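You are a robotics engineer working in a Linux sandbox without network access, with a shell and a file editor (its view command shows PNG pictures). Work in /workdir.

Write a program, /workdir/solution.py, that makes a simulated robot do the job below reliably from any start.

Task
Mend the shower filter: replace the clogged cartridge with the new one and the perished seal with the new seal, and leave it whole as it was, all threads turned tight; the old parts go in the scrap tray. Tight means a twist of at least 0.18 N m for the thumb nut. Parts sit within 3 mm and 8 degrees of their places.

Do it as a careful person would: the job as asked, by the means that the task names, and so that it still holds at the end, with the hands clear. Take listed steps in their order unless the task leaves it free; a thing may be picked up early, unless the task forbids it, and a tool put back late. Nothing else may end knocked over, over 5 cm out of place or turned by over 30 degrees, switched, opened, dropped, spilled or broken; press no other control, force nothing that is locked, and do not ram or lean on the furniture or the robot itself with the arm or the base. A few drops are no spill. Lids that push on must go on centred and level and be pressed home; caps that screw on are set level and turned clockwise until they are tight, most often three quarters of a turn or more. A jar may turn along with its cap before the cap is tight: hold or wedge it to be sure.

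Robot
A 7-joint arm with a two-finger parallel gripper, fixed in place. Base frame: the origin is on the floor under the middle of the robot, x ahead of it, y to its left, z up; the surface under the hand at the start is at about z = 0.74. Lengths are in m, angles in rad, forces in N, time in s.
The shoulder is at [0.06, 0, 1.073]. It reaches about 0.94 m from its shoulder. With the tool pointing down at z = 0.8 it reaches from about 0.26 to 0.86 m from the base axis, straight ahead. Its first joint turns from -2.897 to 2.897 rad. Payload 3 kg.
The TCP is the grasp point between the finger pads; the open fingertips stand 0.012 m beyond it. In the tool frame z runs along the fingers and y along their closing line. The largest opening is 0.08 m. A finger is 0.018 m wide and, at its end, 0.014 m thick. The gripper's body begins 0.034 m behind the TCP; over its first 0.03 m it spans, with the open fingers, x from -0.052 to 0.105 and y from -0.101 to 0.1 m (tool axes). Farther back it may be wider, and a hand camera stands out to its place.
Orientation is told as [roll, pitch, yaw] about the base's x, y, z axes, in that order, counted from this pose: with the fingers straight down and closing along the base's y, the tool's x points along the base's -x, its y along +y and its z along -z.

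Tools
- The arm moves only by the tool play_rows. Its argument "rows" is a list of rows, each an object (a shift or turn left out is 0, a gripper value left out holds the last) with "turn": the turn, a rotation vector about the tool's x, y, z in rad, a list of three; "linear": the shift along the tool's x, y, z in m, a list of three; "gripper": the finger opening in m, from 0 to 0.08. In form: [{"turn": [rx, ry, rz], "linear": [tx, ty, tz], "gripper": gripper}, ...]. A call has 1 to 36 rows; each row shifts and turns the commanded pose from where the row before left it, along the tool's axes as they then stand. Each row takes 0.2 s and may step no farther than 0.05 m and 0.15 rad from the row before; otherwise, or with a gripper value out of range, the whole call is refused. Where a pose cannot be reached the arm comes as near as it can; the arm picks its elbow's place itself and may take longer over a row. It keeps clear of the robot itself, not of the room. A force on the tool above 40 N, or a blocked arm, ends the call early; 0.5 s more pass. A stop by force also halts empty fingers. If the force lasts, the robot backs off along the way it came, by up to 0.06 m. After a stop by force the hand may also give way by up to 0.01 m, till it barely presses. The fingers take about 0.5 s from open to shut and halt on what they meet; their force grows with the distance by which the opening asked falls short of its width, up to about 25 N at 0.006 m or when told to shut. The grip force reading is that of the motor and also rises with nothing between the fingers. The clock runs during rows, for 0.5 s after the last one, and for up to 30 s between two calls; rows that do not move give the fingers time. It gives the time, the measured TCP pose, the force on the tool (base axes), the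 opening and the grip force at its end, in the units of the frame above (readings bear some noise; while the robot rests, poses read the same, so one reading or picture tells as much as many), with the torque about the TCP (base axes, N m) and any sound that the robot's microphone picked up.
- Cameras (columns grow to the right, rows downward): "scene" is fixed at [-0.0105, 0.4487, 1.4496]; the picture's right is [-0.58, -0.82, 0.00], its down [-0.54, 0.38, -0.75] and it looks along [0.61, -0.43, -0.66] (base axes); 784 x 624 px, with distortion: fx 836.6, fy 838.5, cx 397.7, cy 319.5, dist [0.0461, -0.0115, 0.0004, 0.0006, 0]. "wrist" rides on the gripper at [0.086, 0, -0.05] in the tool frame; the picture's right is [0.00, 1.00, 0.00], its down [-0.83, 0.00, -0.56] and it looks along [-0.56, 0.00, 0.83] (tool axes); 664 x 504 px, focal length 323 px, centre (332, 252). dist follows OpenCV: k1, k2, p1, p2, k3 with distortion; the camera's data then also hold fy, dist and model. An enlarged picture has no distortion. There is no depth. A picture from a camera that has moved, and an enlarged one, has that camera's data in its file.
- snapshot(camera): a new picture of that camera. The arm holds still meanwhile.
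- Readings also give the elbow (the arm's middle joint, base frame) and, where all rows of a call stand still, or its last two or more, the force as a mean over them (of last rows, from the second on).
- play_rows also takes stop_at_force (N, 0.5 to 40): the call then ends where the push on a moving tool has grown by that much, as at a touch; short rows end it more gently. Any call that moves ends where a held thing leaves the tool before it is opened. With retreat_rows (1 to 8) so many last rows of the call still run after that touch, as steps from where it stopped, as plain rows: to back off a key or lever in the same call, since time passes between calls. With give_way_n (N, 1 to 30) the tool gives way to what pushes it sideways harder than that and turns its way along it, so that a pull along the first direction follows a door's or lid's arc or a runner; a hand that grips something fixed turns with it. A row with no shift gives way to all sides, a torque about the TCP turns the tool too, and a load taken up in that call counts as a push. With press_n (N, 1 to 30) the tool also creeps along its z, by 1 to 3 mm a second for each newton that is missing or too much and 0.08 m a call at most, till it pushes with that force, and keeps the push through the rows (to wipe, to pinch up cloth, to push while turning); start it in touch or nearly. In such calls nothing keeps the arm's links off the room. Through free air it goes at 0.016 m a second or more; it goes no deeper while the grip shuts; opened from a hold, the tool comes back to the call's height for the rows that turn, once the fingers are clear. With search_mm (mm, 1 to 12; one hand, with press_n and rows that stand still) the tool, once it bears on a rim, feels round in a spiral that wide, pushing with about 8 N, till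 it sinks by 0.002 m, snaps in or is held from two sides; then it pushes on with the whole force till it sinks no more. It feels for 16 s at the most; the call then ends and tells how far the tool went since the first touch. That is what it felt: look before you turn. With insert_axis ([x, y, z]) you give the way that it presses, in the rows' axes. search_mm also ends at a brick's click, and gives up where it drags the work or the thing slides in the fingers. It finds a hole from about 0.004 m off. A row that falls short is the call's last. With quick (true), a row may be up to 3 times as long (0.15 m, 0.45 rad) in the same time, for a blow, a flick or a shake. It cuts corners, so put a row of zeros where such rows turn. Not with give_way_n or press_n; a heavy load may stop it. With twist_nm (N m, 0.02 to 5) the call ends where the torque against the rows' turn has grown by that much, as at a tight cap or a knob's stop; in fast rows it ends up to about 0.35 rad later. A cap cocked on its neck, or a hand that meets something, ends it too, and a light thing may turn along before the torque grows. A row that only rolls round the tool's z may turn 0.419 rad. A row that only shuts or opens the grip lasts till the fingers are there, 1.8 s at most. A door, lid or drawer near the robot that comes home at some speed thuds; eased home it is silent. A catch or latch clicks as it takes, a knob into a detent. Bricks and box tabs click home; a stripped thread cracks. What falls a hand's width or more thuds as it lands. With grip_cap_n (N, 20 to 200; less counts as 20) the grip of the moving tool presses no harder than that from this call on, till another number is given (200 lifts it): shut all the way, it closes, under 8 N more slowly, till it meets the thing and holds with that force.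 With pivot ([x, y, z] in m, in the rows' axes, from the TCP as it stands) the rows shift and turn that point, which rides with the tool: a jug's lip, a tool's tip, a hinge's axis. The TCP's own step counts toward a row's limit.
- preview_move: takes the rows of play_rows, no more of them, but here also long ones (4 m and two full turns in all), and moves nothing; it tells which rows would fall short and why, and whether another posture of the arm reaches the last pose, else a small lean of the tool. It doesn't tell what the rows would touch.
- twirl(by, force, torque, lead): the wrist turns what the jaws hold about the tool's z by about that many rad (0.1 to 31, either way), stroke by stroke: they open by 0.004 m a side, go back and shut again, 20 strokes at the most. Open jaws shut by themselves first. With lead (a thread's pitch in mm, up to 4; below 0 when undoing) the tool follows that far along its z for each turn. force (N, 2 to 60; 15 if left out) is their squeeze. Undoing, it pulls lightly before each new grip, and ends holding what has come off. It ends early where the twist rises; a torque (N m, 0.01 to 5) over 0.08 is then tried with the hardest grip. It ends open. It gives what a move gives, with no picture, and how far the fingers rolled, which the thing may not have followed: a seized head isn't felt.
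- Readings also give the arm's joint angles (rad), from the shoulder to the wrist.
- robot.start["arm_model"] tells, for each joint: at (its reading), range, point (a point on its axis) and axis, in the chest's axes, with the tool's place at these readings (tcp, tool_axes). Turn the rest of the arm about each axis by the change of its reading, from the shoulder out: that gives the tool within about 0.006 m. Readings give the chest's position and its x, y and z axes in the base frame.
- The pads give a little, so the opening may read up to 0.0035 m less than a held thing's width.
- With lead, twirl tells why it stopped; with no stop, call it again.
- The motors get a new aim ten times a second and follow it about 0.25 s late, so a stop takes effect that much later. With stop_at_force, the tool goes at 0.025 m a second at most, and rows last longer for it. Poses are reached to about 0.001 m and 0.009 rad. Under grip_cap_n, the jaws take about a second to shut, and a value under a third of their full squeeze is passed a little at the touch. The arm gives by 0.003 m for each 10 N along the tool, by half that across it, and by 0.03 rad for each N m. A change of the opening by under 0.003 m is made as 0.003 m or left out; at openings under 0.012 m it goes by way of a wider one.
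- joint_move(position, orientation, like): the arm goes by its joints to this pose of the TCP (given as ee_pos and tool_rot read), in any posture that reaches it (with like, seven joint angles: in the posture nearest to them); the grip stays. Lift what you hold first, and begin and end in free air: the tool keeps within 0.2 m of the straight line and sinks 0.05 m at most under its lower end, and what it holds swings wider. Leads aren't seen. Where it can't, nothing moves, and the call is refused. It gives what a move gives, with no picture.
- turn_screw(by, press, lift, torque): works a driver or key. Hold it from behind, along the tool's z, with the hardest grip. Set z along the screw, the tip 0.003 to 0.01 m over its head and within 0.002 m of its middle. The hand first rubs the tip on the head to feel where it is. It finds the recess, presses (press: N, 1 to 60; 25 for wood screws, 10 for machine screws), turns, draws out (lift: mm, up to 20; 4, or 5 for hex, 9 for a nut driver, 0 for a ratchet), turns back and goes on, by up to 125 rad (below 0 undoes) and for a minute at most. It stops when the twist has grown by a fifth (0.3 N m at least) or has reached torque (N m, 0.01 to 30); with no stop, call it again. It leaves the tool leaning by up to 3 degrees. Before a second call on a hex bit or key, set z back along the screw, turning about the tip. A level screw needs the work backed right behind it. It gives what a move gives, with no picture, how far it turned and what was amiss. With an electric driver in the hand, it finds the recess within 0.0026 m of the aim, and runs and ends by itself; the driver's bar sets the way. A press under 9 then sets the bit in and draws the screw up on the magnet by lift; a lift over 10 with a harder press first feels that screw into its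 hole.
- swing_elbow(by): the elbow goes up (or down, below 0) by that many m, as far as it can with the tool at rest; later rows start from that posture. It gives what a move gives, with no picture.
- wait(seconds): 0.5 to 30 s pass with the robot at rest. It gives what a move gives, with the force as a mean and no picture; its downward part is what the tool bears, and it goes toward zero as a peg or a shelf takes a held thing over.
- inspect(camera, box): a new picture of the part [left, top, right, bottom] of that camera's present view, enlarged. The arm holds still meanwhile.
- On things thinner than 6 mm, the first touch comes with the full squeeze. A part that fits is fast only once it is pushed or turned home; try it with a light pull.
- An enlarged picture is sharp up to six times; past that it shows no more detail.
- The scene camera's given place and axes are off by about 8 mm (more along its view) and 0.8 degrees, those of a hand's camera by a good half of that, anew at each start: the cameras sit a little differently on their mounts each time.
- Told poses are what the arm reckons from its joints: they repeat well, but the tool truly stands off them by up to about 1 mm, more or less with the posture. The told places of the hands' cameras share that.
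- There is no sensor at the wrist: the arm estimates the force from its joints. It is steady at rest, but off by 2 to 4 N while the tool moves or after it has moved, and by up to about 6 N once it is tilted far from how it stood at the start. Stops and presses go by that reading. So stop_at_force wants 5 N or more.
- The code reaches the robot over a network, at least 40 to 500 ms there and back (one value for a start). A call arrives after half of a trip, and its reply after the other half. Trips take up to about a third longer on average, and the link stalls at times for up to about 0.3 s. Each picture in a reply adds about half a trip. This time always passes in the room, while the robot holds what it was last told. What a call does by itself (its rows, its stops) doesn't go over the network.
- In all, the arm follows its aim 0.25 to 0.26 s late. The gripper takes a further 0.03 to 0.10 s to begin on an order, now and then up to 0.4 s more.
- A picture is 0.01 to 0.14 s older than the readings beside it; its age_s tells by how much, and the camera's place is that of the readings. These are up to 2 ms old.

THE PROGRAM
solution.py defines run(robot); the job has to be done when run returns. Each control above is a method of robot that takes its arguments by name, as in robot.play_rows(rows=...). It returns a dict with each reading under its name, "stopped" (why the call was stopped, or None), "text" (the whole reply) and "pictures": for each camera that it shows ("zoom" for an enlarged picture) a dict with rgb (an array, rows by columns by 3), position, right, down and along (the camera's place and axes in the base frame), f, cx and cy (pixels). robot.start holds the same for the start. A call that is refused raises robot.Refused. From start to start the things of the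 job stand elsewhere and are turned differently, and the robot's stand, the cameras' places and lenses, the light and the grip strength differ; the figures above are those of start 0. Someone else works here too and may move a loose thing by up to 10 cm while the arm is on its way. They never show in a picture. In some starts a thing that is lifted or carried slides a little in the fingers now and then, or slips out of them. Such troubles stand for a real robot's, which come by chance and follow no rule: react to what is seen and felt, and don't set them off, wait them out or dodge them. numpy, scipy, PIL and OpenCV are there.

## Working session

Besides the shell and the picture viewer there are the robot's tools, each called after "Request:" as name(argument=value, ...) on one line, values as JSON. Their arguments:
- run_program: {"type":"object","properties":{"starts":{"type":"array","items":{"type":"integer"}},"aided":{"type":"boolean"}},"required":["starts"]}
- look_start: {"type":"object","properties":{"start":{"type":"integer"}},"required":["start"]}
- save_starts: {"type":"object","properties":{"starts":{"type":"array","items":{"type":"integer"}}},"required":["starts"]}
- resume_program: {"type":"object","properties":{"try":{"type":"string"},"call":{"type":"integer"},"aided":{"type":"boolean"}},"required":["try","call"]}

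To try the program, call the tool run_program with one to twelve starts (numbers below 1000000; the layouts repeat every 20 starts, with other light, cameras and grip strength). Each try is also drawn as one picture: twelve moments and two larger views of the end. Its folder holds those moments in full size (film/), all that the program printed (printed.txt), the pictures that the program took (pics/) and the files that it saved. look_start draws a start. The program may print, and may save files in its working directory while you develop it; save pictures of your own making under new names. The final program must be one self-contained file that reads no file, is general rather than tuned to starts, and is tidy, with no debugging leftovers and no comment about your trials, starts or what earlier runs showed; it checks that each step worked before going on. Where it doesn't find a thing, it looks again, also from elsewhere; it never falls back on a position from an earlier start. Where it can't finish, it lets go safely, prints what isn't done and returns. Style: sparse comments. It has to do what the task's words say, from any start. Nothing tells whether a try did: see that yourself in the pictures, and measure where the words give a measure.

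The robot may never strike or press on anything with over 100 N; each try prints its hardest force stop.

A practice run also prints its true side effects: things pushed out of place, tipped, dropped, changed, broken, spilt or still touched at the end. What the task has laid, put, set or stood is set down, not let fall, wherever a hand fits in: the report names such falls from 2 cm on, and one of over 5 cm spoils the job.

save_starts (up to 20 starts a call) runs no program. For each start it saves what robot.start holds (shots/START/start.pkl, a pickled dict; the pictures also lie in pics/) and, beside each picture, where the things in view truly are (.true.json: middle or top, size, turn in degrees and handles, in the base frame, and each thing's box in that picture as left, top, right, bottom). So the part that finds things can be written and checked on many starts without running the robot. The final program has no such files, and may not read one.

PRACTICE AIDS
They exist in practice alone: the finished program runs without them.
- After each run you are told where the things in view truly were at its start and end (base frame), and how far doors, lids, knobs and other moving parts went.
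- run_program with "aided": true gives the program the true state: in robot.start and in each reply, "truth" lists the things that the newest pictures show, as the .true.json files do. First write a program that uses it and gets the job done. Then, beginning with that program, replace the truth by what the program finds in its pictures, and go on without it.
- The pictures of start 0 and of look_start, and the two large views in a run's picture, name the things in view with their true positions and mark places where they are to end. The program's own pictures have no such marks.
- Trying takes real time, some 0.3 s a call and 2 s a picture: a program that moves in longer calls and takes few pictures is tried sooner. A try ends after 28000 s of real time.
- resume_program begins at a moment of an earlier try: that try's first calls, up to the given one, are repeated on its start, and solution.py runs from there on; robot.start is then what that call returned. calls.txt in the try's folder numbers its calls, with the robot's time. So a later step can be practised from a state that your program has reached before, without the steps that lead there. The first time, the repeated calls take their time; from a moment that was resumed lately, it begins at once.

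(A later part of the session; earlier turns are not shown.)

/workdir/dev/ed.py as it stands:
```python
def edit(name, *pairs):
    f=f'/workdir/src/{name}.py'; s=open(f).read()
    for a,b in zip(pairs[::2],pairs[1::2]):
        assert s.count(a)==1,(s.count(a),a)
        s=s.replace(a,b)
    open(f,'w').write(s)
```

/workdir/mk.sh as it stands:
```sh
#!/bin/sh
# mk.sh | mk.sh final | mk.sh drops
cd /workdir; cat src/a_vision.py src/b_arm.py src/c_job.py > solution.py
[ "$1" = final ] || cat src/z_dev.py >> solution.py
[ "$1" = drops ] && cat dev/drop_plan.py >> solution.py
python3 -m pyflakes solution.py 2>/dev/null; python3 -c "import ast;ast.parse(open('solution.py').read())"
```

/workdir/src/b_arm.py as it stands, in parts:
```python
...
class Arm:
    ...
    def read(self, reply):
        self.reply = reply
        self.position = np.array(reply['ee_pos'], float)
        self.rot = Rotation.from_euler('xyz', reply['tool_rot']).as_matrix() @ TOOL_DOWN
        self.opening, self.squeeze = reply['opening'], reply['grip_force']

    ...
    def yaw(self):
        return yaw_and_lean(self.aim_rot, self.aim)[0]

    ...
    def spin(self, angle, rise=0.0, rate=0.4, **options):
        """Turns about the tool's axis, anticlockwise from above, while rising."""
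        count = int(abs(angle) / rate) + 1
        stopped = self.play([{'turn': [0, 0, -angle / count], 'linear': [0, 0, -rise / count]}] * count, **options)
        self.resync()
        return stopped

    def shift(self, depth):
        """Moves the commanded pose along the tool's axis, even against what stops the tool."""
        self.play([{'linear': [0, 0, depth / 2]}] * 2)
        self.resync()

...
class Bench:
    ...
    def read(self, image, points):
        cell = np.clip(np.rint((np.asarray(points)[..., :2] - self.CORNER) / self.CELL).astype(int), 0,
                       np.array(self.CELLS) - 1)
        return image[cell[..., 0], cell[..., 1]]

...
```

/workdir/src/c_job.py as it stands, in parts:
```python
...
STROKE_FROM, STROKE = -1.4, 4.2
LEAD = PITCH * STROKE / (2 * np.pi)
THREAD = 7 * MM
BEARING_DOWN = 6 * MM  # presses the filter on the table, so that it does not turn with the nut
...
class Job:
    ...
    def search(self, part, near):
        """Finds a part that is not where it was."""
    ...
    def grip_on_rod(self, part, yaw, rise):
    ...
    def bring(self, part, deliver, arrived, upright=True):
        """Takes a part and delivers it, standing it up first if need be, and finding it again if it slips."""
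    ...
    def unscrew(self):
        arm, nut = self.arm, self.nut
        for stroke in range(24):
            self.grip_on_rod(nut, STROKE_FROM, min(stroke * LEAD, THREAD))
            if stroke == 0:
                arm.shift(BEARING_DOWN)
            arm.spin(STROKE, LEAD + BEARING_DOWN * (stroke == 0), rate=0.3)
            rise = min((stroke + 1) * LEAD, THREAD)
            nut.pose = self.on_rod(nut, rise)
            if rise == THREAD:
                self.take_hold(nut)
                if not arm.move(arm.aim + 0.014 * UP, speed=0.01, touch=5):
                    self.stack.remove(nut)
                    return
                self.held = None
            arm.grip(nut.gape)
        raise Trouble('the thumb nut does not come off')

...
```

View /workdir/dev/m.png

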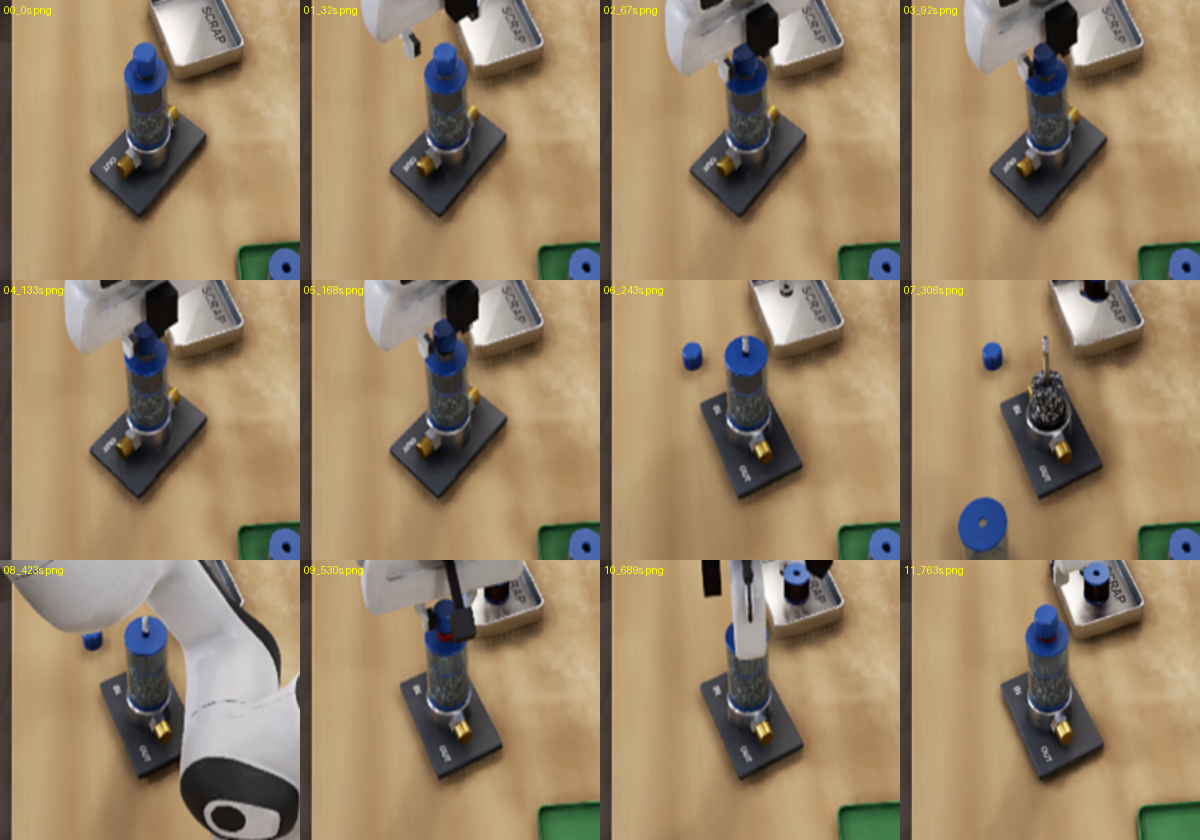

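View /workdir/dev/m2.png

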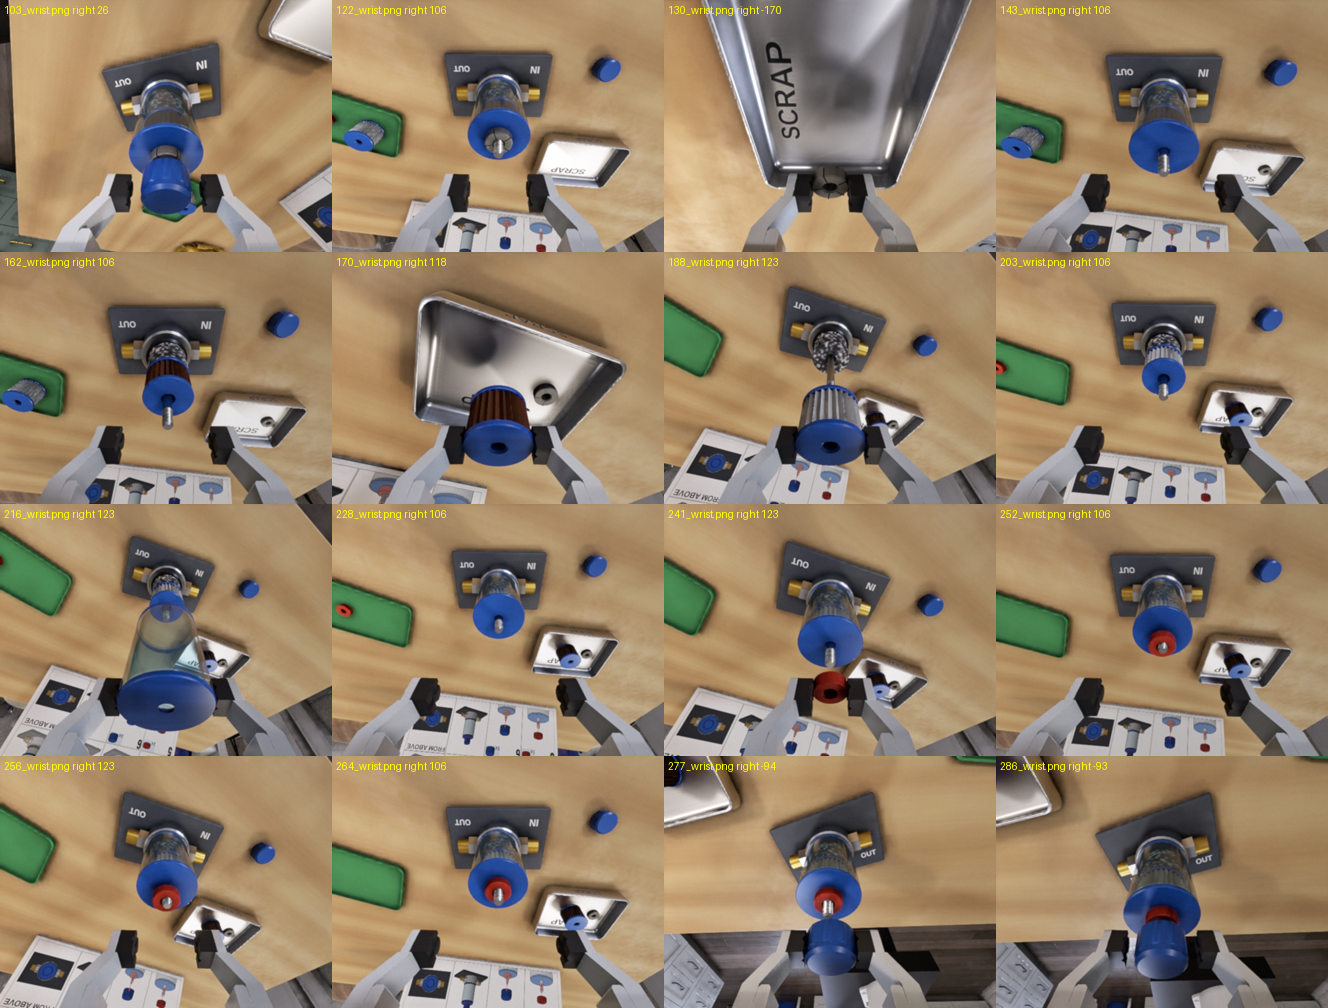

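```bash
cd /workdir; cp solution.py dev/final_034.py; cat > solution.py <<'E'
import numpy as np
def show(tag, r):
    t=[(x['name'], x.get('middle'), x.get('turn', x.get('turned'))) for x in r.get('truth',[]) if x['name'] in ('filter head','thumb nut')] if isinstance(r.get('truth'),list) else None
    print(tag, r['time'], r['ee_pos'], r['tool_rot'], 'F', r['force'], 'T', r['ft_torque'], r['opening'], r['grip_force'], r['stopped'])
def truth(robot):
    r=robot.snapshot(camera='wrist')
    for x in r['truth']:
        s=str(x)
        if 'filter head' in s[:60] or 'thumb nut' in s[:60]: print('   ', s[:200])
def run(robot):
    show('start', robot.start)
    truth(robot)
    L=1.25e-3*4.2/2/np.pi
    r=robot.play_rows(rows=[{'turn':[0,0,-4.2/15],'linear':[0,0,-L/15]}]*15)
    show('spin', r); truth(robot)
E
```

```text
(no output)
```

Request:
resume_program(try="034_start27", call=81, aided=true)

```text
start 27: the program ran to its end; ended at 178 s after 3 calls; force stops 0; side effects: wf nut is still touched; picture: runs/035_start27/film.png
truly, at the start (base frame, m): filter head middle [0.555, 0.163, 0.817], turned -140.0 degrees; carbon block middle [0.555, 0.163, 0.811], turned -140.0 degrees; new cartridge middle [0.699, -0.039, 0.762], turned -96.0 degrees; filter cover middle [0.555, 0.163, 0.828], turned -140.0 degrees; new seal middle [0.691, -0.108, 0.748], turned -96.0 degrees; thumb nut middle [0.555, 0.163, 0.89], turned -140.0 degrees; clogged cartridge middle [0.555, 0.163, 0.847], turned -140.0 degrees; perished seal middle [0.555, 0.163, 0.875], turned -140.0 degrees; scrap top [0.662, 0.361, 0.744], turned -81.0 degrees
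truly, at the end (base frame, m): filter head middle [0.554, 0.162, 0.817], turned -50.0 degrees; carbon block middle [0.553, 0.162, 0.811], turned -51.0 degrees; new cartridge middle [0.699, -0.039, 0.762], turned -96.0 degrees; filter cover middle [0.554, 0.162, 0.828], turned -53.0 degrees; new seal middle [0.691, -0.108, 0.748], turned -96.0 degrees; thumb nut middle [0.554, 0.161, 0.899], turned -43.0 degrees; clogged cartridge middle [0.553, 0.162, 0.847], turned -51.0 degrees; perished seal middle [0.554, 0.162, 0.876], turned -50.0 degrees; scrap top [0.662, 0.361, 0.744], turned -81.0 degrees; scrap tray middle [0.662, 0.361, 0.754], turned -81.0 degrees; filter tray middle [0.696, -0.069, 0.745], turned -96.0 degrees
start 172.0 [0.5559, 0.1602, 0.8996] [-0.004, -0.002, -1.112] F [-0.9, -1.3, -1.9] T [0.24, 0.04, -0.05] 0.0306 31.1 None
    {'name': 'filter head', 'centre': [0.556, 0.161, 0.817], 'size': [0.15, 0.1, 0.154], 'yaw': -142.0, 'tilt': 0, 'foot_top_z': [0.74, 0.894]}
    {'name': 'thumb nut', 'centre': [0.556, 0.161, 0.898], 'size': [0.032, 0.032, 0.021], 'yaw': -137.0, 'tilt': 0, 'foot_top_z': [0.887, 0.908]}
spin 176.9 [0.5569, 0.1606, 0.9027] [0.0, 0.003, 3.086] F [2.0, 0.4, -3.1] T [0.18, 0.31, 0.19] 0.0308 30.8 None
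    {'name': 'filter head', 'centre': [0.554, 0.162, 0.817], 'size': [0.15, 0.1, 0.154], 'yaw': -50.0, 'tilt': 0, 'foot_top_z': [0.74, 0.894]}
    {'name': 'thumb nut', 'centre': [0.554, 0.161, 0.9], 'size': [0.032, 0.032, 0.021], 'yaw': -43.0, 'tilt': 0, 'foot_top_z': [0.889, 0.91]}
```

```bash
cd /workdir; cat > solution.py <<'E'
import numpy as np
def show(robot, r):
    t={x['name']:x for x in robot.inspect(camera='wrist',box=[0,0,664,504])['truth']}
    f=lambda n: (t[n]['centre'],t[n]['yaw'],t[n]['tilt']) if n in t else None
    print(r['ee_pos'], r['tool_rot'], 'F', r['force'], 'T', r['ft_torque'], r['opening'], 'head',f('filter head'),'nut',f('thumb nut'))
def run(robot):
    show(robot, robot.start)
    L=1.25e-3*4.2/2/np.pi
    for i in range(15):
        r=robot.play_rows(rows=[{'turn':[0,0,-4.2/15],'linear':[0,0,-L/15]}])
        show(robot, r)
E
```

```text
(no output)
```

Request:
resume_program(try="034_start27", call=81, aided=true)

```text
start 27: the program ran to its end; ended at 202 s after 31 calls; force stops 0; side effects: wf nut is still touched; picture: runs/036_start27/film.png
truly, at the start (base frame, m): filter head middle [0.555, 0.163, 0.817], turned -140.0 degrees; carbon block middle [0.555, 0.163, 0.811], turned -140.0 degrees; new cartridge middle [0.699, -0.039, 0.762], turned -96.0 degrees; filter cover middle [0.555, 0.163, 0.828], turned -140.0 degrees; new seal middle [0.691, -0.108, 0.748], turned -96.0 degrees; thumb nut middle [0.555, 0.163, 0.89], turned -140.0 degrees; clogged cartridge middle [0.555, 0.163, 0.847], turned -140.0 degrees; perished seal middle [0.555, 0.163, 0.875], turned -140.0 degrees; scrap top [0.662, 0.361, 0.744], turned -81.0 degrees
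truly, at the end (base frame, m): filter head middle [0.555, 0.161, 0.817], turned -133.0 degrees; carbon block middle [0.556, 0.161, 0.811], turned -133.0 degrees; new cartridge middle [0.699, -0.039, 0.762], turned -96.0 degrees; filter cover middle [0.556, 0.161, 0.828], turned -133.0 degrees; new seal middle [0.691, -0.108, 0.748], turned -96.0 degrees; thumb nut middle [0.556, 0.161, 0.9], turned 100.0 degrees; clogged cartridge middle [0.556, 0.161, 0.847], turned -133.0 degrees; perished seal middle [0.555, 0.161, 0.876], turned -133.0 degrees; scrap top [0.662, 0.361, 0.744], turned -81.0 degrees; scrap tray middle [0.662, 0.361, 0.754], turned -81.0 degrees; filter tray middle [0.696, -0.069, 0.745], turned -96.0 degrees
2.5] T [0.08, 0.16, -0.24] 0.0306 head ([0.555, 0.161, 0.817], -133.0, 0) nut ([0.556, 0.161, 0.899], -125.0, 0)
[0.5559, 0.16, 0.9001] [-0.005, 0.0, -0.55] F [-2.9, 0.6, -2.0] T [0.05, 0.09, 0.11] 0.0306 head ([0.555, 0.161, 0.817], -133.0, 0) nut ([0.556, 0.161, 0.899], -109.0, 0)
[0.5561, 0.1598, 0.901] [0.0, 0.002, -0.265] F [-0.9, 0.0, -2.2] T [0.16, 0.32, 0.08] 0.0306 head ([0.555, 0.161, 0.817], -133.0, 0) nut ([0.556, 0.161, 0.899], -93.0, 0)
[0.556, 0.1599, 0.9007] [0.0, 0.0, 0.012] F [0.2, 0.8, -2.2] T [-0.08, 0.18, -0.11] 0.0306 head ([0.555, 0.161, 0.817], -133.0, 0) nut ([0.556, 0.161, 0.899], -77.0, 0)
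[0.5559, 0.1599, 0.9013] [-0.001, 0.002, 0.295] F [0.5, -1.7, -2.8] T [0.28, 0.3, 0.12] 0.0306 head ([0.555, 0.161, 0.817], -133.0, 0) nut ([0.556, 0.161, 0.899], -61.0, 0)
[0.5559, 0.1599, 0.9012] [-0.002, 0.004, 0.573] F [-1.2, -0.5, -2.3] T [-0.06, -0.1, 0.23] 0.0306 head ([0.555, 0.161, 0.817], -133.0, 0) nut ([0.556, 0.161, 0.899], -45.0, 0)
[0.556, 0.1598, 0.9008] [0.0, 0.005, 0.85] F [-0.3, -0.6, -1.5] T [0.01, 0.17, 0.02] 0.0306 head ([0.555, 0.161, 0.817], -133.0, 0) nut ([0.556, 0.161, 0.899], -29.0, 0)
[0.556, 0.1597, 0.9013] [0.003, 0.0, 1.131] F [1.1, -1.6, -4.0] T [0.12, 0.45, 0.1] 0.0306 head ([0.555, 0.161, 0.817], -133.0, 0) nut ([0.556, 0.161, 0.899], -13.0, 0)
[0.5561, 0.1598, 0.9013] [0.003, 0.002, 1.412] F [-0.2, -0.6, -1.9] T [-0.02, 0.22, 0.01] 0.0306 head ([0.555, 0.161, 0.817], -133.0, 0) nut ([0.556, 0.161, 0.899], 3.0, 0)
[0.5561, 0.1598, 0.9012] [0.005, 0.004, 1.698] F [0.9, -0.7, -3.5] T [-0.08, 0.36, 0.14] 0.0306 head ([0.555, 0.161, 0.817], -133.0, 0) nut ([0.556, 0.161, 0.899], 20.0, 0)
[0.5562, 0.16, 0.9022] [0.0, -0.004, 1.969] F [0.4, -1.0, -1.5] T [0.08, 0.09, -0.07] 0.0306 head ([0.555, 0.161, 0.817], -133.0, 0) nut ([0.556, 0.161, 0.9], 35.0, 0)
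[0.556, 0.1601, 0.9018] [0.002, -0.002, 2.25] F [1.2, 2.2, -1.6] T [0.15, 0.15, 0.0] 0.0306 head ([0.555, 0.161, 0.817], -133.0, 0) nut ([0.556, 0.161, 0.9], 51.0, 0)
[0.5558, 0.1602, 0.9017] [0.002, -0.002, 2.534] F [0.2, 3.5, -0.8] T [-0.02, 0.2, 0.03] 0.0306 head ([0.555, 0.161, 0.817], -133.0, 0) nut ([0.555, 0.161, 0.9], 68.0, 0)
[0.5564, 0.1599, 0.9013] [0.004, -0.002, 2.81] F [0.5, -0.7, -2.7] T [0.14, 0.3, 0.23] 0.0306 head ([0.555, 0.161, 0.817], -133.0, 0) nut ([0.556, 0.161, 0.9], 84.0, 0)
[0.5564, 0.1601, 0.9017] [0.003, 0.0, 3.088] F [0.2, 1.8, -2.9] T [0.14, 0.05, 0.08] 0.0306 head ([0.555, 0.161, 0.817], -133.0, 0) nut ([0.556, 0.161, 0.9], 100.0, 0)
```

```bash
cd /workdir; head -3 runs/036_start27/printed.txt; grep -h "4.2\|15r" runs/033_start5/log.txt | head -12 | cut -c1-200; for s in 2 9; do echo; grep -n "TRUE" runs/033_start$s/log.txt | grep check_plate | head -12 | sed 's/.*check_plate//' | cut -c1-120; done
```

```text
[0.5559, 0.1602, 0.8996] [-0.004, -0.002, -1.112] F [-0.9, -1.3, -1.9] T [0.24, 0.04, -0.05] 0.0306 head ([0.556, 0.161, 0.817], -142.0, 0) nut ([0.556, 0.161, 0.898], -137.0, 0)
[0.5556, 0.1599, 0.8995] [-0.002, -0.002, -0.84] F [0.0, -0.2, -2.5] T [0.08, 0.16, -0.24] 0.0306 head ([0.555, 0.161, 0.817], -133.0, 0) nut ([0.556, 0.161, 0.899], -125.0, 0)
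[0.5559, 0.16, 0.9001] [-0.005, 0.0, -0.55] F [-2.9, 0.6, -2.0] T [0.05, 0.09, 0.11] 0.0306 head ([0.555, 0.161, 0.817], -133.0, 0) nut ([0.556, 0.161, 0.899], -109.0, 0)
    #10 15r  t=19.6 p=[0.6632, 0.0583, 0.9363] r=[0.003, -0.003, 1.492] F=[0.4, 0.2, 2.0] Tz=-0.03 o=0.08 g=0.0
  #27 15r  t=52.1 p=[0.6568, 0.0586, 0.8948] r=[-0.004, 0.002, 2.889] F=[2.4, -3.2, -0.7] Tz=-0.1 o=0.0311 g=27.0
  #33 15r  t=63.0 p=[0.6556, 0.0595, 0.8965] r=[-0.006, 0.005, 2.902] F=[4.9, -2.9, -1.0] Tz=-0.21 o=0.0311 g=26.7
  #34 2r  t=65.1 p=[0.6565, 0.059, 0.8962] r=[-0.005, 0.004, 2.911] F=[-0.2, 0.5, 0.5] Tz=-0.2 o=0.0451 g=0.0
  #39 15r  t=74.2 p=[0.656, 0.0593, 0.8967] r=[0.0, -0.002, 2.901] F=[1.4, -1.9, 1.0] Tz=0.03 o=0.0312 g=27.2
  #40 2r  t=75.4 p=[0.6546, 0.0599, 0.8969] r=[0.0, -0.002, 2.892] F=[-0.5, 1.3, 1.6] Tz=-0.06 o=0.0452 g=0.0
    #41 11r  t=78.3 p=[0.6552, 0.0611, 0.8969] r=[-0.002, 0.005, -1.312] F=[0.2, 0.3, 0.3] Tz=0.06 o=0.0452 g=0.0
    #43 1r {'stop_at_force': 8} t=79.4 p=[0.6541, 0.0602, 0.897] r=[0.0, -0.004, -1.295] F=[0.1, 0.8, 0.5] Tz=-0.02 o=0.0452 g=0.0
    #44 2r  t=80.7 p=[0.6551, 0.0607, 0.897] r=[-0.002, -0.004, -1.295] F=[2.9, 1.6, 0.6] Tz=-0.02 o=0.0312 g=26.8
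  #45 15r  t=84.4 p=[0.6551, 0.0586, 0.8979] r=[0.0, 0.003, 2.905] F=[3.5, -3.0, 0.1] Tz=-0.08 o=0.0312 g=26.9
  #46 2r  t=86.1 p=[0.6551, 0.0585, 0.8978] r=[0.0, 0.003, 2.91] F=[-0.9, 1.5, 0.6] Tz=-0.06 o=0.0452 g=0.2
    #47 11r  t=88.9 p=[0.6535, 0.0607, 0.8977] r=[0.0, -0.004, -1.319] F=[0.0, 1.4, 1.2] Tz=0.01 o=0.0452 g=0.1

() = 0.0001 R([0.7895 0.154 ] 65.9) TRUE [0.788, 0.153, 0.817] yaw-114.0 tilt0 [0.74, 0.894] @23
() = 0.0015 R([0.7903 0.1528] 67.0) TRUE [0.789, 0.152, 0.817] yaw-113.0 tilt0 [0.74, 0.894] @30
() = 0.0012 R([0.7912 0.1521] 67.2) TRUE [0.79, 0.152, 0.817] yaw-113.0 tilt0 [0.74, 0.894] @36
() = 0.0024 R([0.793  0.1504] 69.4) TRUE [0.792, 0.15, 0.817] yaw-111.0 tilt0 [0.74, 0.894] @42
() = 0.0015 R([0.794  0.1493] 70.5) TRUE [0.793, 0.149, 0.817] yaw-110.0 tilt0 [0.74, 0.894] @48
() = 0.0016 R([0.7952 0.1482] 71.6) TRUE [0.794, 0.147, 0.817] yaw-109.0 tilt0 [0.74, 0.894] @54
() = 0.0023 R([0.797  0.1469] 73.3) TRUE [0.796, 0.146, 0.817] yaw-107.0 tilt0 [0.74, 0.894] @60
() = 0.0014 R([0.7978 0.1458] 74.4) TRUE [0.797, 0.145, 0.817] yaw-106.0 tilt0 [0.74, 0.894] @66
() = 0.0004 R([0.7982 0.1456] 74.4) TRUE [0.797, 0.145, 0.817] yaw-106.0 tilt0 [0.74, 0.894] @72
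() = 0.0010 R([0.799 0.145] 75.5) TRUE [0.798, 0.144, 0.817] yaw-105.0 tilt0 [0.74, 0.894] @79
() = 0.0007 R([0.7995 0.1445] 75.7) TRUE [0.798, 0.144, 0.817] yaw-104.0 tilt0 [0.74, 0.894] @95
() = 0.0002 R([0.7995 0.1443] 75.7) TRUE [0.798, 0.144, 0.817] yaw-104.0 tilt0 [0.74, 0.894] @141

() = 0.0006 R([0.611  0.0354] 104.9) TRUE [0.61, 0.034, 0.817] yaw-75.0 tilt0 [0.74, 0.894] @23
() = 0.0003 R([0.6108 0.0356] 105.2) TRUE [0.61, 0.034, 0.817] yaw-75.0 tilt0 [0.74, 0.894] @30
() = 0.0015 R([0.6123 0.0361] 106.4) TRUE [0.611, 0.035, 0.817] yaw-74.0 tilt0 [0.74, 0.894] @36
() = 0.0003 R([0.6123 0.0363] 106.5) TRUE [0.611, 0.035, 0.817] yaw-74.0 tilt0 [0.74, 0.894] @42
() = 0.0007 R([0.613  0.0363] 106.6) TRUE [0.612, 0.035, 0.817] yaw-74.0 tilt0 [0.74, 0.894] @48
() = 0.0009 R([0.6138 0.036 ] 107.1) TRUE [0.613, 0.035, 0.817] yaw-73.0 tilt0 [0.74, 0.894] @54
() = 0.0009 R([0.6145 0.0366] 107.2) TRUE [0.613, 0.035, 0.817] yaw-73.0 tilt0 [0.74, 0.894] @60
() = 0.0026 R([0.6169 0.0377] 110.2) TRUE [0.616, 0.037, 0.817] yaw-70.0 tilt0 [0.74, 0.894] @66
() = 0.0009 R([0.6177 0.0381] 110.7) TRUE [0.617, 0.037, 0.817] yaw-70.0 tilt0 [0.74, 0.894] @72
() = 0.0016 R([0.619  0.0372] 111.0) TRUE [0.618, 0.037, 0.817] yaw-69.0 tilt0 [0.74, 0.894] @88
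() = 0.0002 R([0.6187 0.0371] 111.0) TRUE [0.618, 0.037, 0.817] yaw-69.0 tilt0 [0.74, 0.894] @132
() = 0.0008 R([0.6181 0.0377] 111.0) TRUE [0.618, 0.037, 0.817] yaw-69.0 tilt0 [0.74, 0.894] @149
```

```bash
cd /workdir; cat > dev/probe_head.py <<'E'
import numpy as np
def show(robot, r):
    t={x['name']:x for x in robot.inspect(camera='wrist',box=[0,0,664,504])['truth']}
    f=lambda n: (t[n]['centre'],t[n]['yaw'],t[n]['tilt']) if n in t else None
    print(r['ee_pos'][2], r['tool_rot'][2], 'F', r['force'], r['ft_torque'][2], 'head',f('filter head')[1:],'nut',f('thumb nut'), r['stopped'])
L=1.25e-3*4.2/2/np.pi
ROW={'turn':[0,0,-4.2/15],'linear':[0,0,-L/15]}
E
cat dev/probe_head.py - > solution.py <<'E'
def run(robot):
    for i in range(3):
        show(robot, robot.play_rows(rows=[ROW]*5))
    show(robot, robot.play_rows(rows=[{'linear':[0,0,-0.002]}]*7, stop_at_force=5))
E
```

```text
(no output)
```

Request:
resume_program(try="034_start27", call=81, aided=true)

```text
start 27: the program ran to its end; ended at 185 s after 8 calls; force stops 0; side effects: wf nut is still touched; picture: runs/037_start27/film.png
truly, at the start (base frame, m): filter head middle [0.555, 0.163, 0.817], turned -140.0 degrees; carbon block middle [0.555, 0.163, 0.811], turned -140.0 degrees; new cartridge middle [0.699, -0.039, 0.762], turned -96.0 degrees; filter cover middle [0.555, 0.163, 0.828], turned -140.0 degrees; new seal middle [0.691, -0.108, 0.748], turned -96.0 degrees; thumb nut middle [0.555, 0.163, 0.89], turned -140.0 degrees; clogged cartridge middle [0.555, 0.163, 0.847], turned -140.0 degrees; perished seal middle [0.555, 0.163, 0.875], turned -140.0 degrees; scrap top [0.662, 0.361, 0.744], turned -81.0 degrees
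truly, at the end (base frame, m): filter head middle [0.558, 0.162, 0.817], turned -116.0 degrees; carbon block middle [0.558, 0.162, 0.811], turned -117.0 degrees; new cartridge middle [0.699, -0.039, 0.762], turned -96.0 degrees; filter cover middle [0.557, 0.162, 0.828], turned -117.0 degrees; new seal middle [0.691, -0.108, 0.748], turned -96.0 degrees; thumb nut middle [0.554, 0.161, 0.914], turned 52.0 degrees; clogged cartridge middle [0.557, 0.162, 0.847], turned -117.0 degrees; perished seal middle [0.558, 0.162, 0.876], turned -116.0 degrees; scrap top [0.662, 0.361, 0.744], turned -81.0 degrees; scrap tray middle [0.662, 0.361, 0.754], turned -81.0 degrees; filter tray middle [0.696, -0.069, 0.745], turned -96.0 degrees
0.9021 0.292 F [1.2, 1.4, -3.1] -0.01 head (-116.0, 0) nut ([0.558, 0.162, 0.9], -109.0, 0) None
0.9023 1.695 F [3.8, 0.7, -2.1] 0.04 head (-116.0, 0) nut ([0.557, 0.162, 0.901], -28.0, 0) None
0.9038 3.093 F [5.7, 3.1, -2.7] 0.0 head (-116.0, 0) nut ([0.556, 0.162, 0.902], 52.0, 0) None
0.9155 3.087 F [2.5, 0.4, -3.3] 0.03 head (-116.0, 0) nut ([0.554, 0.161, 0.914], 52.0, 0) None
```

```bash
cd /workdir; cp dev/final_034.py solution.py; python3 - <<'E'
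import glob,re
for f in sorted(glob.glob('runs/0[23][0-9]_start*/log.txt')):
    if int(f[5:8])<26: continue
    L=open(f).read().split('\n')
    ev=[];n=0;started=False;done=False
    for l in L:
        if re.search(r'^  #\d+ 15r  ',l) and 'g=0.' not in l and not done: n+=1; ev.append('|')
        m=re.search(r'check_plate\(\).*yaw(-?\d+)',l)
        if m:
            ev.append(m.group(1))
            if done: break
        if 'bring(thumb nut' in l: done=True
    if n: print(f[5:-8],n,''.join(e if e=='|' else ' '+e for e in ev[-8:]))
E
```

```text
028_start1 9 | -51| -52| -52| -52
028_start2 10 | -109| -108| -108| -108
028_start3 10 | -82| -81| -80| -80
028_start4 9 | -54| -53| -53| -53
029_start1 9 | -51| -51| -52| -52
029_start10 9 | -70| -70| -70| -70
029_start11 10 | -113| -113| -113| -113
029_start5 9 | -85| -85| -85| -85
029_start6 10 | -102| -102| -103| -103
029_start7 10 | -130| -129| -127| -127
029_start8 10 | -66| -63| -63| -63
029_start9 9 | -76| -76| -76| -76
030_start0 9 | -126| -126| -125| -125
030_start12 10 | -90| -90| -90| -90
030_start13 9 | -73| -73| -72| -72
030_start14 10 | -82| -80| -79| -79
030_start15 9 | -126| -126| -126| -126
030_start16 9 | -104| -106| -107| -107
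030_start17 9 | -133| -133| -133| -133
030_start18 9 | -154| -153| -154| -154
030_start19 9 | -113| -114| -111| -111
031_start1 9 | -57| -57| -58| -58
031_start18 10 | -153| -152| -151| -151
031_start2 10 | -107| -106| -106| -106
031_start3 10 | -79| -79| -79| -79
031_start4 10 | -48| -48| -48| -48
031_start5 9 | -84| -86| -87| -87
031_start6 9 | -107| -107| -107| -108
031_start7 9 | -136| -136| -136| -136
032_start10 9 | -70| -70| -70| -70
032_start2 10 | -107| -105| -104| -104
032_start3 10 | -79| -79| -80| -80
032_start4 9 | -51| -51| -51| -50
032_start5 9 | -84| -87 -87| -89|
032_start7 9 | -140| -139| -139| -139
032_start8 10 | -65| -64| -63| -63
032_start9 9  -74| -74| -70 -70| -70
033_start11 10 | -114| -114| -113| -113
033_start12 9 | -92| -92| -92| -91
033_start13 9 | -71| -72| -71| -71
033_start14 9 | -89| -88| -89| -89
033_start15 9 | -126| -128| -127| -128
033_start2 10 | -106| -106| -105| -104
033_start5 9 | -84| -83| -84| -84
033_start9 9 | -73| -70| -70| -69
```

```bash
cd /workdir; cat dev/probe_head.py - > solution.py <<'E'
def run(robot):
    for i in range(10):
        r=robot.play_rows(rows=[{'turn':[0,0,-0.21],'linear':[0,0,-L/20]}]*2)
        if i in (0,1,9): show(robot, r)
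    show(robot, robot.play_rows(rows=[{'linear':[0,0,-0.002]}]*7, stop_at_force=5))
E
```

```text
(no output)
```

Request:
resume_program(try="034_start27", call=81, aided=true)

```text
start 27: the program ran to its end; ended at 191 s after 15 calls; force stops 0; side effects: wf nut is still touched; picture: runs/038_start27/film.png
truly, at the start (base frame, m): filter head middle [0.555, 0.163, 0.817], turned -140.0 degrees; carbon block middle [0.555, 0.163, 0.811], turned -140.0 degrees; new cartridge middle [0.699, -0.039, 0.762], turned -96.0 degrees; filter cover middle [0.555, 0.163, 0.828], turned -140.0 degrees; new seal middle [0.691, -0.108, 0.748], turned -96.0 degrees; thumb nut middle [0.555, 0.163, 0.89], turned -140.0 degrees; clogged cartridge middle [0.555, 0.163, 0.847], turned -140.0 degrees; perished seal middle [0.555, 0.163, 0.875], turned -140.0 degrees; scrap top [0.662, 0.361, 0.744], turned -81.0 degrees
truly, at the end (base frame, m): filter head middle [0.557, 0.161, 0.817], turned -122.0 degrees; carbon block middle [0.557, 0.161, 0.811], turned -122.0 degrees; new cartridge middle [0.699, -0.039, 0.762], turned -96.0 degrees; filter cover middle [0.557, 0.161, 0.828], turned -122.0 degrees; new seal middle [0.691, -0.108, 0.748], turned -96.0 degrees; thumb nut middle [0.554, 0.162, 0.913], turned 78.0 degrees; clogged cartridge middle [0.557, 0.161, 0.847], turned -122.0 degrees; perished seal middle [0.557, 0.161, 0.876], turned -122.0 degrees; scrap top [0.662, 0.361, 0.744], turned -81.0 degrees; scrap tray middle [0.662, 0.361, 0.754], turned -81.0 degrees; filter tray middle [0.696, -0.069, 0.745], turned -96.0 degrees
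0.8994 -0.7 F [0.1, 1.1, -2.4] -0.12 head (-128.0, 0) nut ([0.556, 0.161, 0.898], -121.0, 0) None
0.8994 -0.274 F [-0.6, -0.7, -2.8] -0.1 head (-122.0, 0) nut ([0.558, 0.161, 0.899], -114.0, 0) None
0.9012 3.091 F [4.6, -0.5, -0.9] -0.05 head (-122.0, 1) nut ([0.555, 0.162, 0.9], 78.0, 0) None
0.9144 3.089 F [1.9, 1.2, -0.7] -0.08 head (-122.0, 0) nut ([0.554, 0.162, 0.913], 78.0, 0) None
```

```bash
cd /workdir; cp dev/final_034.py solution.py; python3 - <<'E'
import glob,re
for f in sorted(glob.glob('runs/0[23][0-9]_start*/log.txt')):
    if int(f[5:8])<28: continue
    L=open(f).read().split('\n')
    out=[]
    for i,l in enumerate(L):
        if 'bring(thumb nut' in l: break
        if re.search(r"^  #\d+ \dr \{'stop_at_force': 5\}",l):
            z=lambda s: float(re.search(r'p=\[[^,]*, [^,]*, ([^\]]*)\]',s).group(1))
            fz=lambda s: float(re.search(r'F=\[[^,]*, [^,]*, ([^\]]*)\]',s).group(1))
            m=re.search(r'stopped in row (\d+)',l)
            out.append('%s dz=%.1f F %.1f>%.1f'%('row'+m.group(1) if m else 'free',1e3*(z(l)-z(L[i-1])),fz(L[i-1]),fz(l)))
    if len(out)>1: print(f[5:-8],' | '.join(out))
E
```

```text
028_start2 row3 dz=0.0 F 0.5>0.9 | free dz=13.7 F 0.7>-0.4
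028_start3 row4 dz=0.0 F 1.0>1.0 | free dz=14.0 F 1.9>0.6
029_start11 row3 dz=0.0 F 0.3>1.1 | free dz=14.3 F 0.4>0.1
029_start6 row3 dz=-0.1 F -0.8>-1.2 | free dz=13.5 F -1.1>-1.1
029_start7 row3 dz=-0.1 F 0.7>0.8 | free dz=13.4 F -0.2>0.4
029_start8 row3 dz=0.0 F -4.0>-1.7 | free dz=14.1 F -3.8>-3.0
030_start12 row3 dz=0.0 F 1.1>0.9 | free dz=13.2 F -0.8>-1.1
030_start14 row4 dz=-0.3 F -0.9>-0.8 | free dz=13.6 F -0.9>-1.3
031_start18 row3 dz=2.2 F 0.0>-0.1 | free dz=13.3 F 0.9>-0.1
031_start2 row4 dz=0.0 F -0.4>-0.7 | free dz=13.9 F 0.1>-0.4
031_start3 row3 dz=0.0 F 1.3>1.2 | free dz=13.0 F 1.4>-1.5
031_start4 row2 dz=-0.1 F -1.9>-1.0 | free dz=13.5 F -0.3>-1.9
032_start2 row3 dz=0.0 F -0.4>0.5 | free dz=14.1 F 0.2>-0.8
032_start3 row4 dz=0.0 F 0.6>0.9 | free dz=13.4 F 0.2>-0.5
032_start8 row4 dz=0.0 F -1.6>-0.7 | free dz=13.5 F -2.8>-2.7
033_start11 row3 dz=0.0 F -0.1>0.4 | free dz=14.0 F 0.1>-0.6
033_start2 row4 dz=0.0 F 0.0>0.5 | free dz=14.2 F 0.0>-1.1
```

```bash
cd /workdir/dev; python3 - <<'E'
from ed import edit
edit('c_job',
"""        arm, nut = self.arm, self.nut
        for stroke in range(24):
            self.grip_on_rod(nut, STROKE_FROM, min(stroke * LEAD, THREAD))
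            if stroke == 0:
                arm.shift(BEARING_DOWN)
            arm.spin(STROKE, LEAD + BEARING_DOWN * (stroke == 0), rate=0.3)
            rise = min((stroke + 1) * LEAD, THREAD)
""",
'''        """Ends in short strokes, since turning on past the thread's end can drag the filter along."""
        arm, nut, rise = self.arm, self.nut, 0.0
        for angle in [STROKE] * int(THREAD / LEAD + 1) + np.linspace(0.4, STROKE, 12).tolist():
            self.grip_on_rod(nut, STROKE_FROM, rise)
            if rise == 0:
                arm.shift(BEARING_DOWN)
            arm.spin(angle, LEAD * angle / STROKE + BEARING_DOWN * (rise == 0), rate=0.3)
            rise = min(rise + LEAD * angle / STROKE, THREAD)
''')
E
cd ..; ./mk.sh final; grep -n -A22 "def unscrew" solution.py
```

```text
1543:    def unscrew(self):
1544-        """Ends in short strokes, since turning on past the thread's end can drag the filter along."""
1545-        arm, nut, rise = self.arm, self.nut, 0.0
1546-        for angle in [STROKE] * int(THREAD / LEAD + 1) + np.linspace(0.4, STROKE, 12).tolist():
1547-            self.grip_on_rod(nut, STROKE_FROM, rise)
1548-            if rise == 0:
1549-                arm.shift(BEARING_DOWN)
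1550-            arm.spin(angle, LEAD * angle / STROKE + BEARING_DOWN * (rise == 0), rate=0.3)
1551-            rise = min(rise + LEAD * angle / STROKE, THREAD)
1552-            nut.pose = self.on_rod(nut, rise)
1553-            if rise == THREAD:
1554-                self.take_hold(nut)
1555-                if not arm.move(arm.aim + 0.014 * UP, speed=0.01, touch=5):
1556-                    self.stack.remove(nut)
1557-                    return
1558-                self.held = None
1559-            arm.grip(nut.gape)
1560-        raise Trouble('the thumb nut does not come off')
1561-
1562-    def take_off_nut(self):
1563-        try:
1564-            self.unscrew()
1565-        except Dropped:
```

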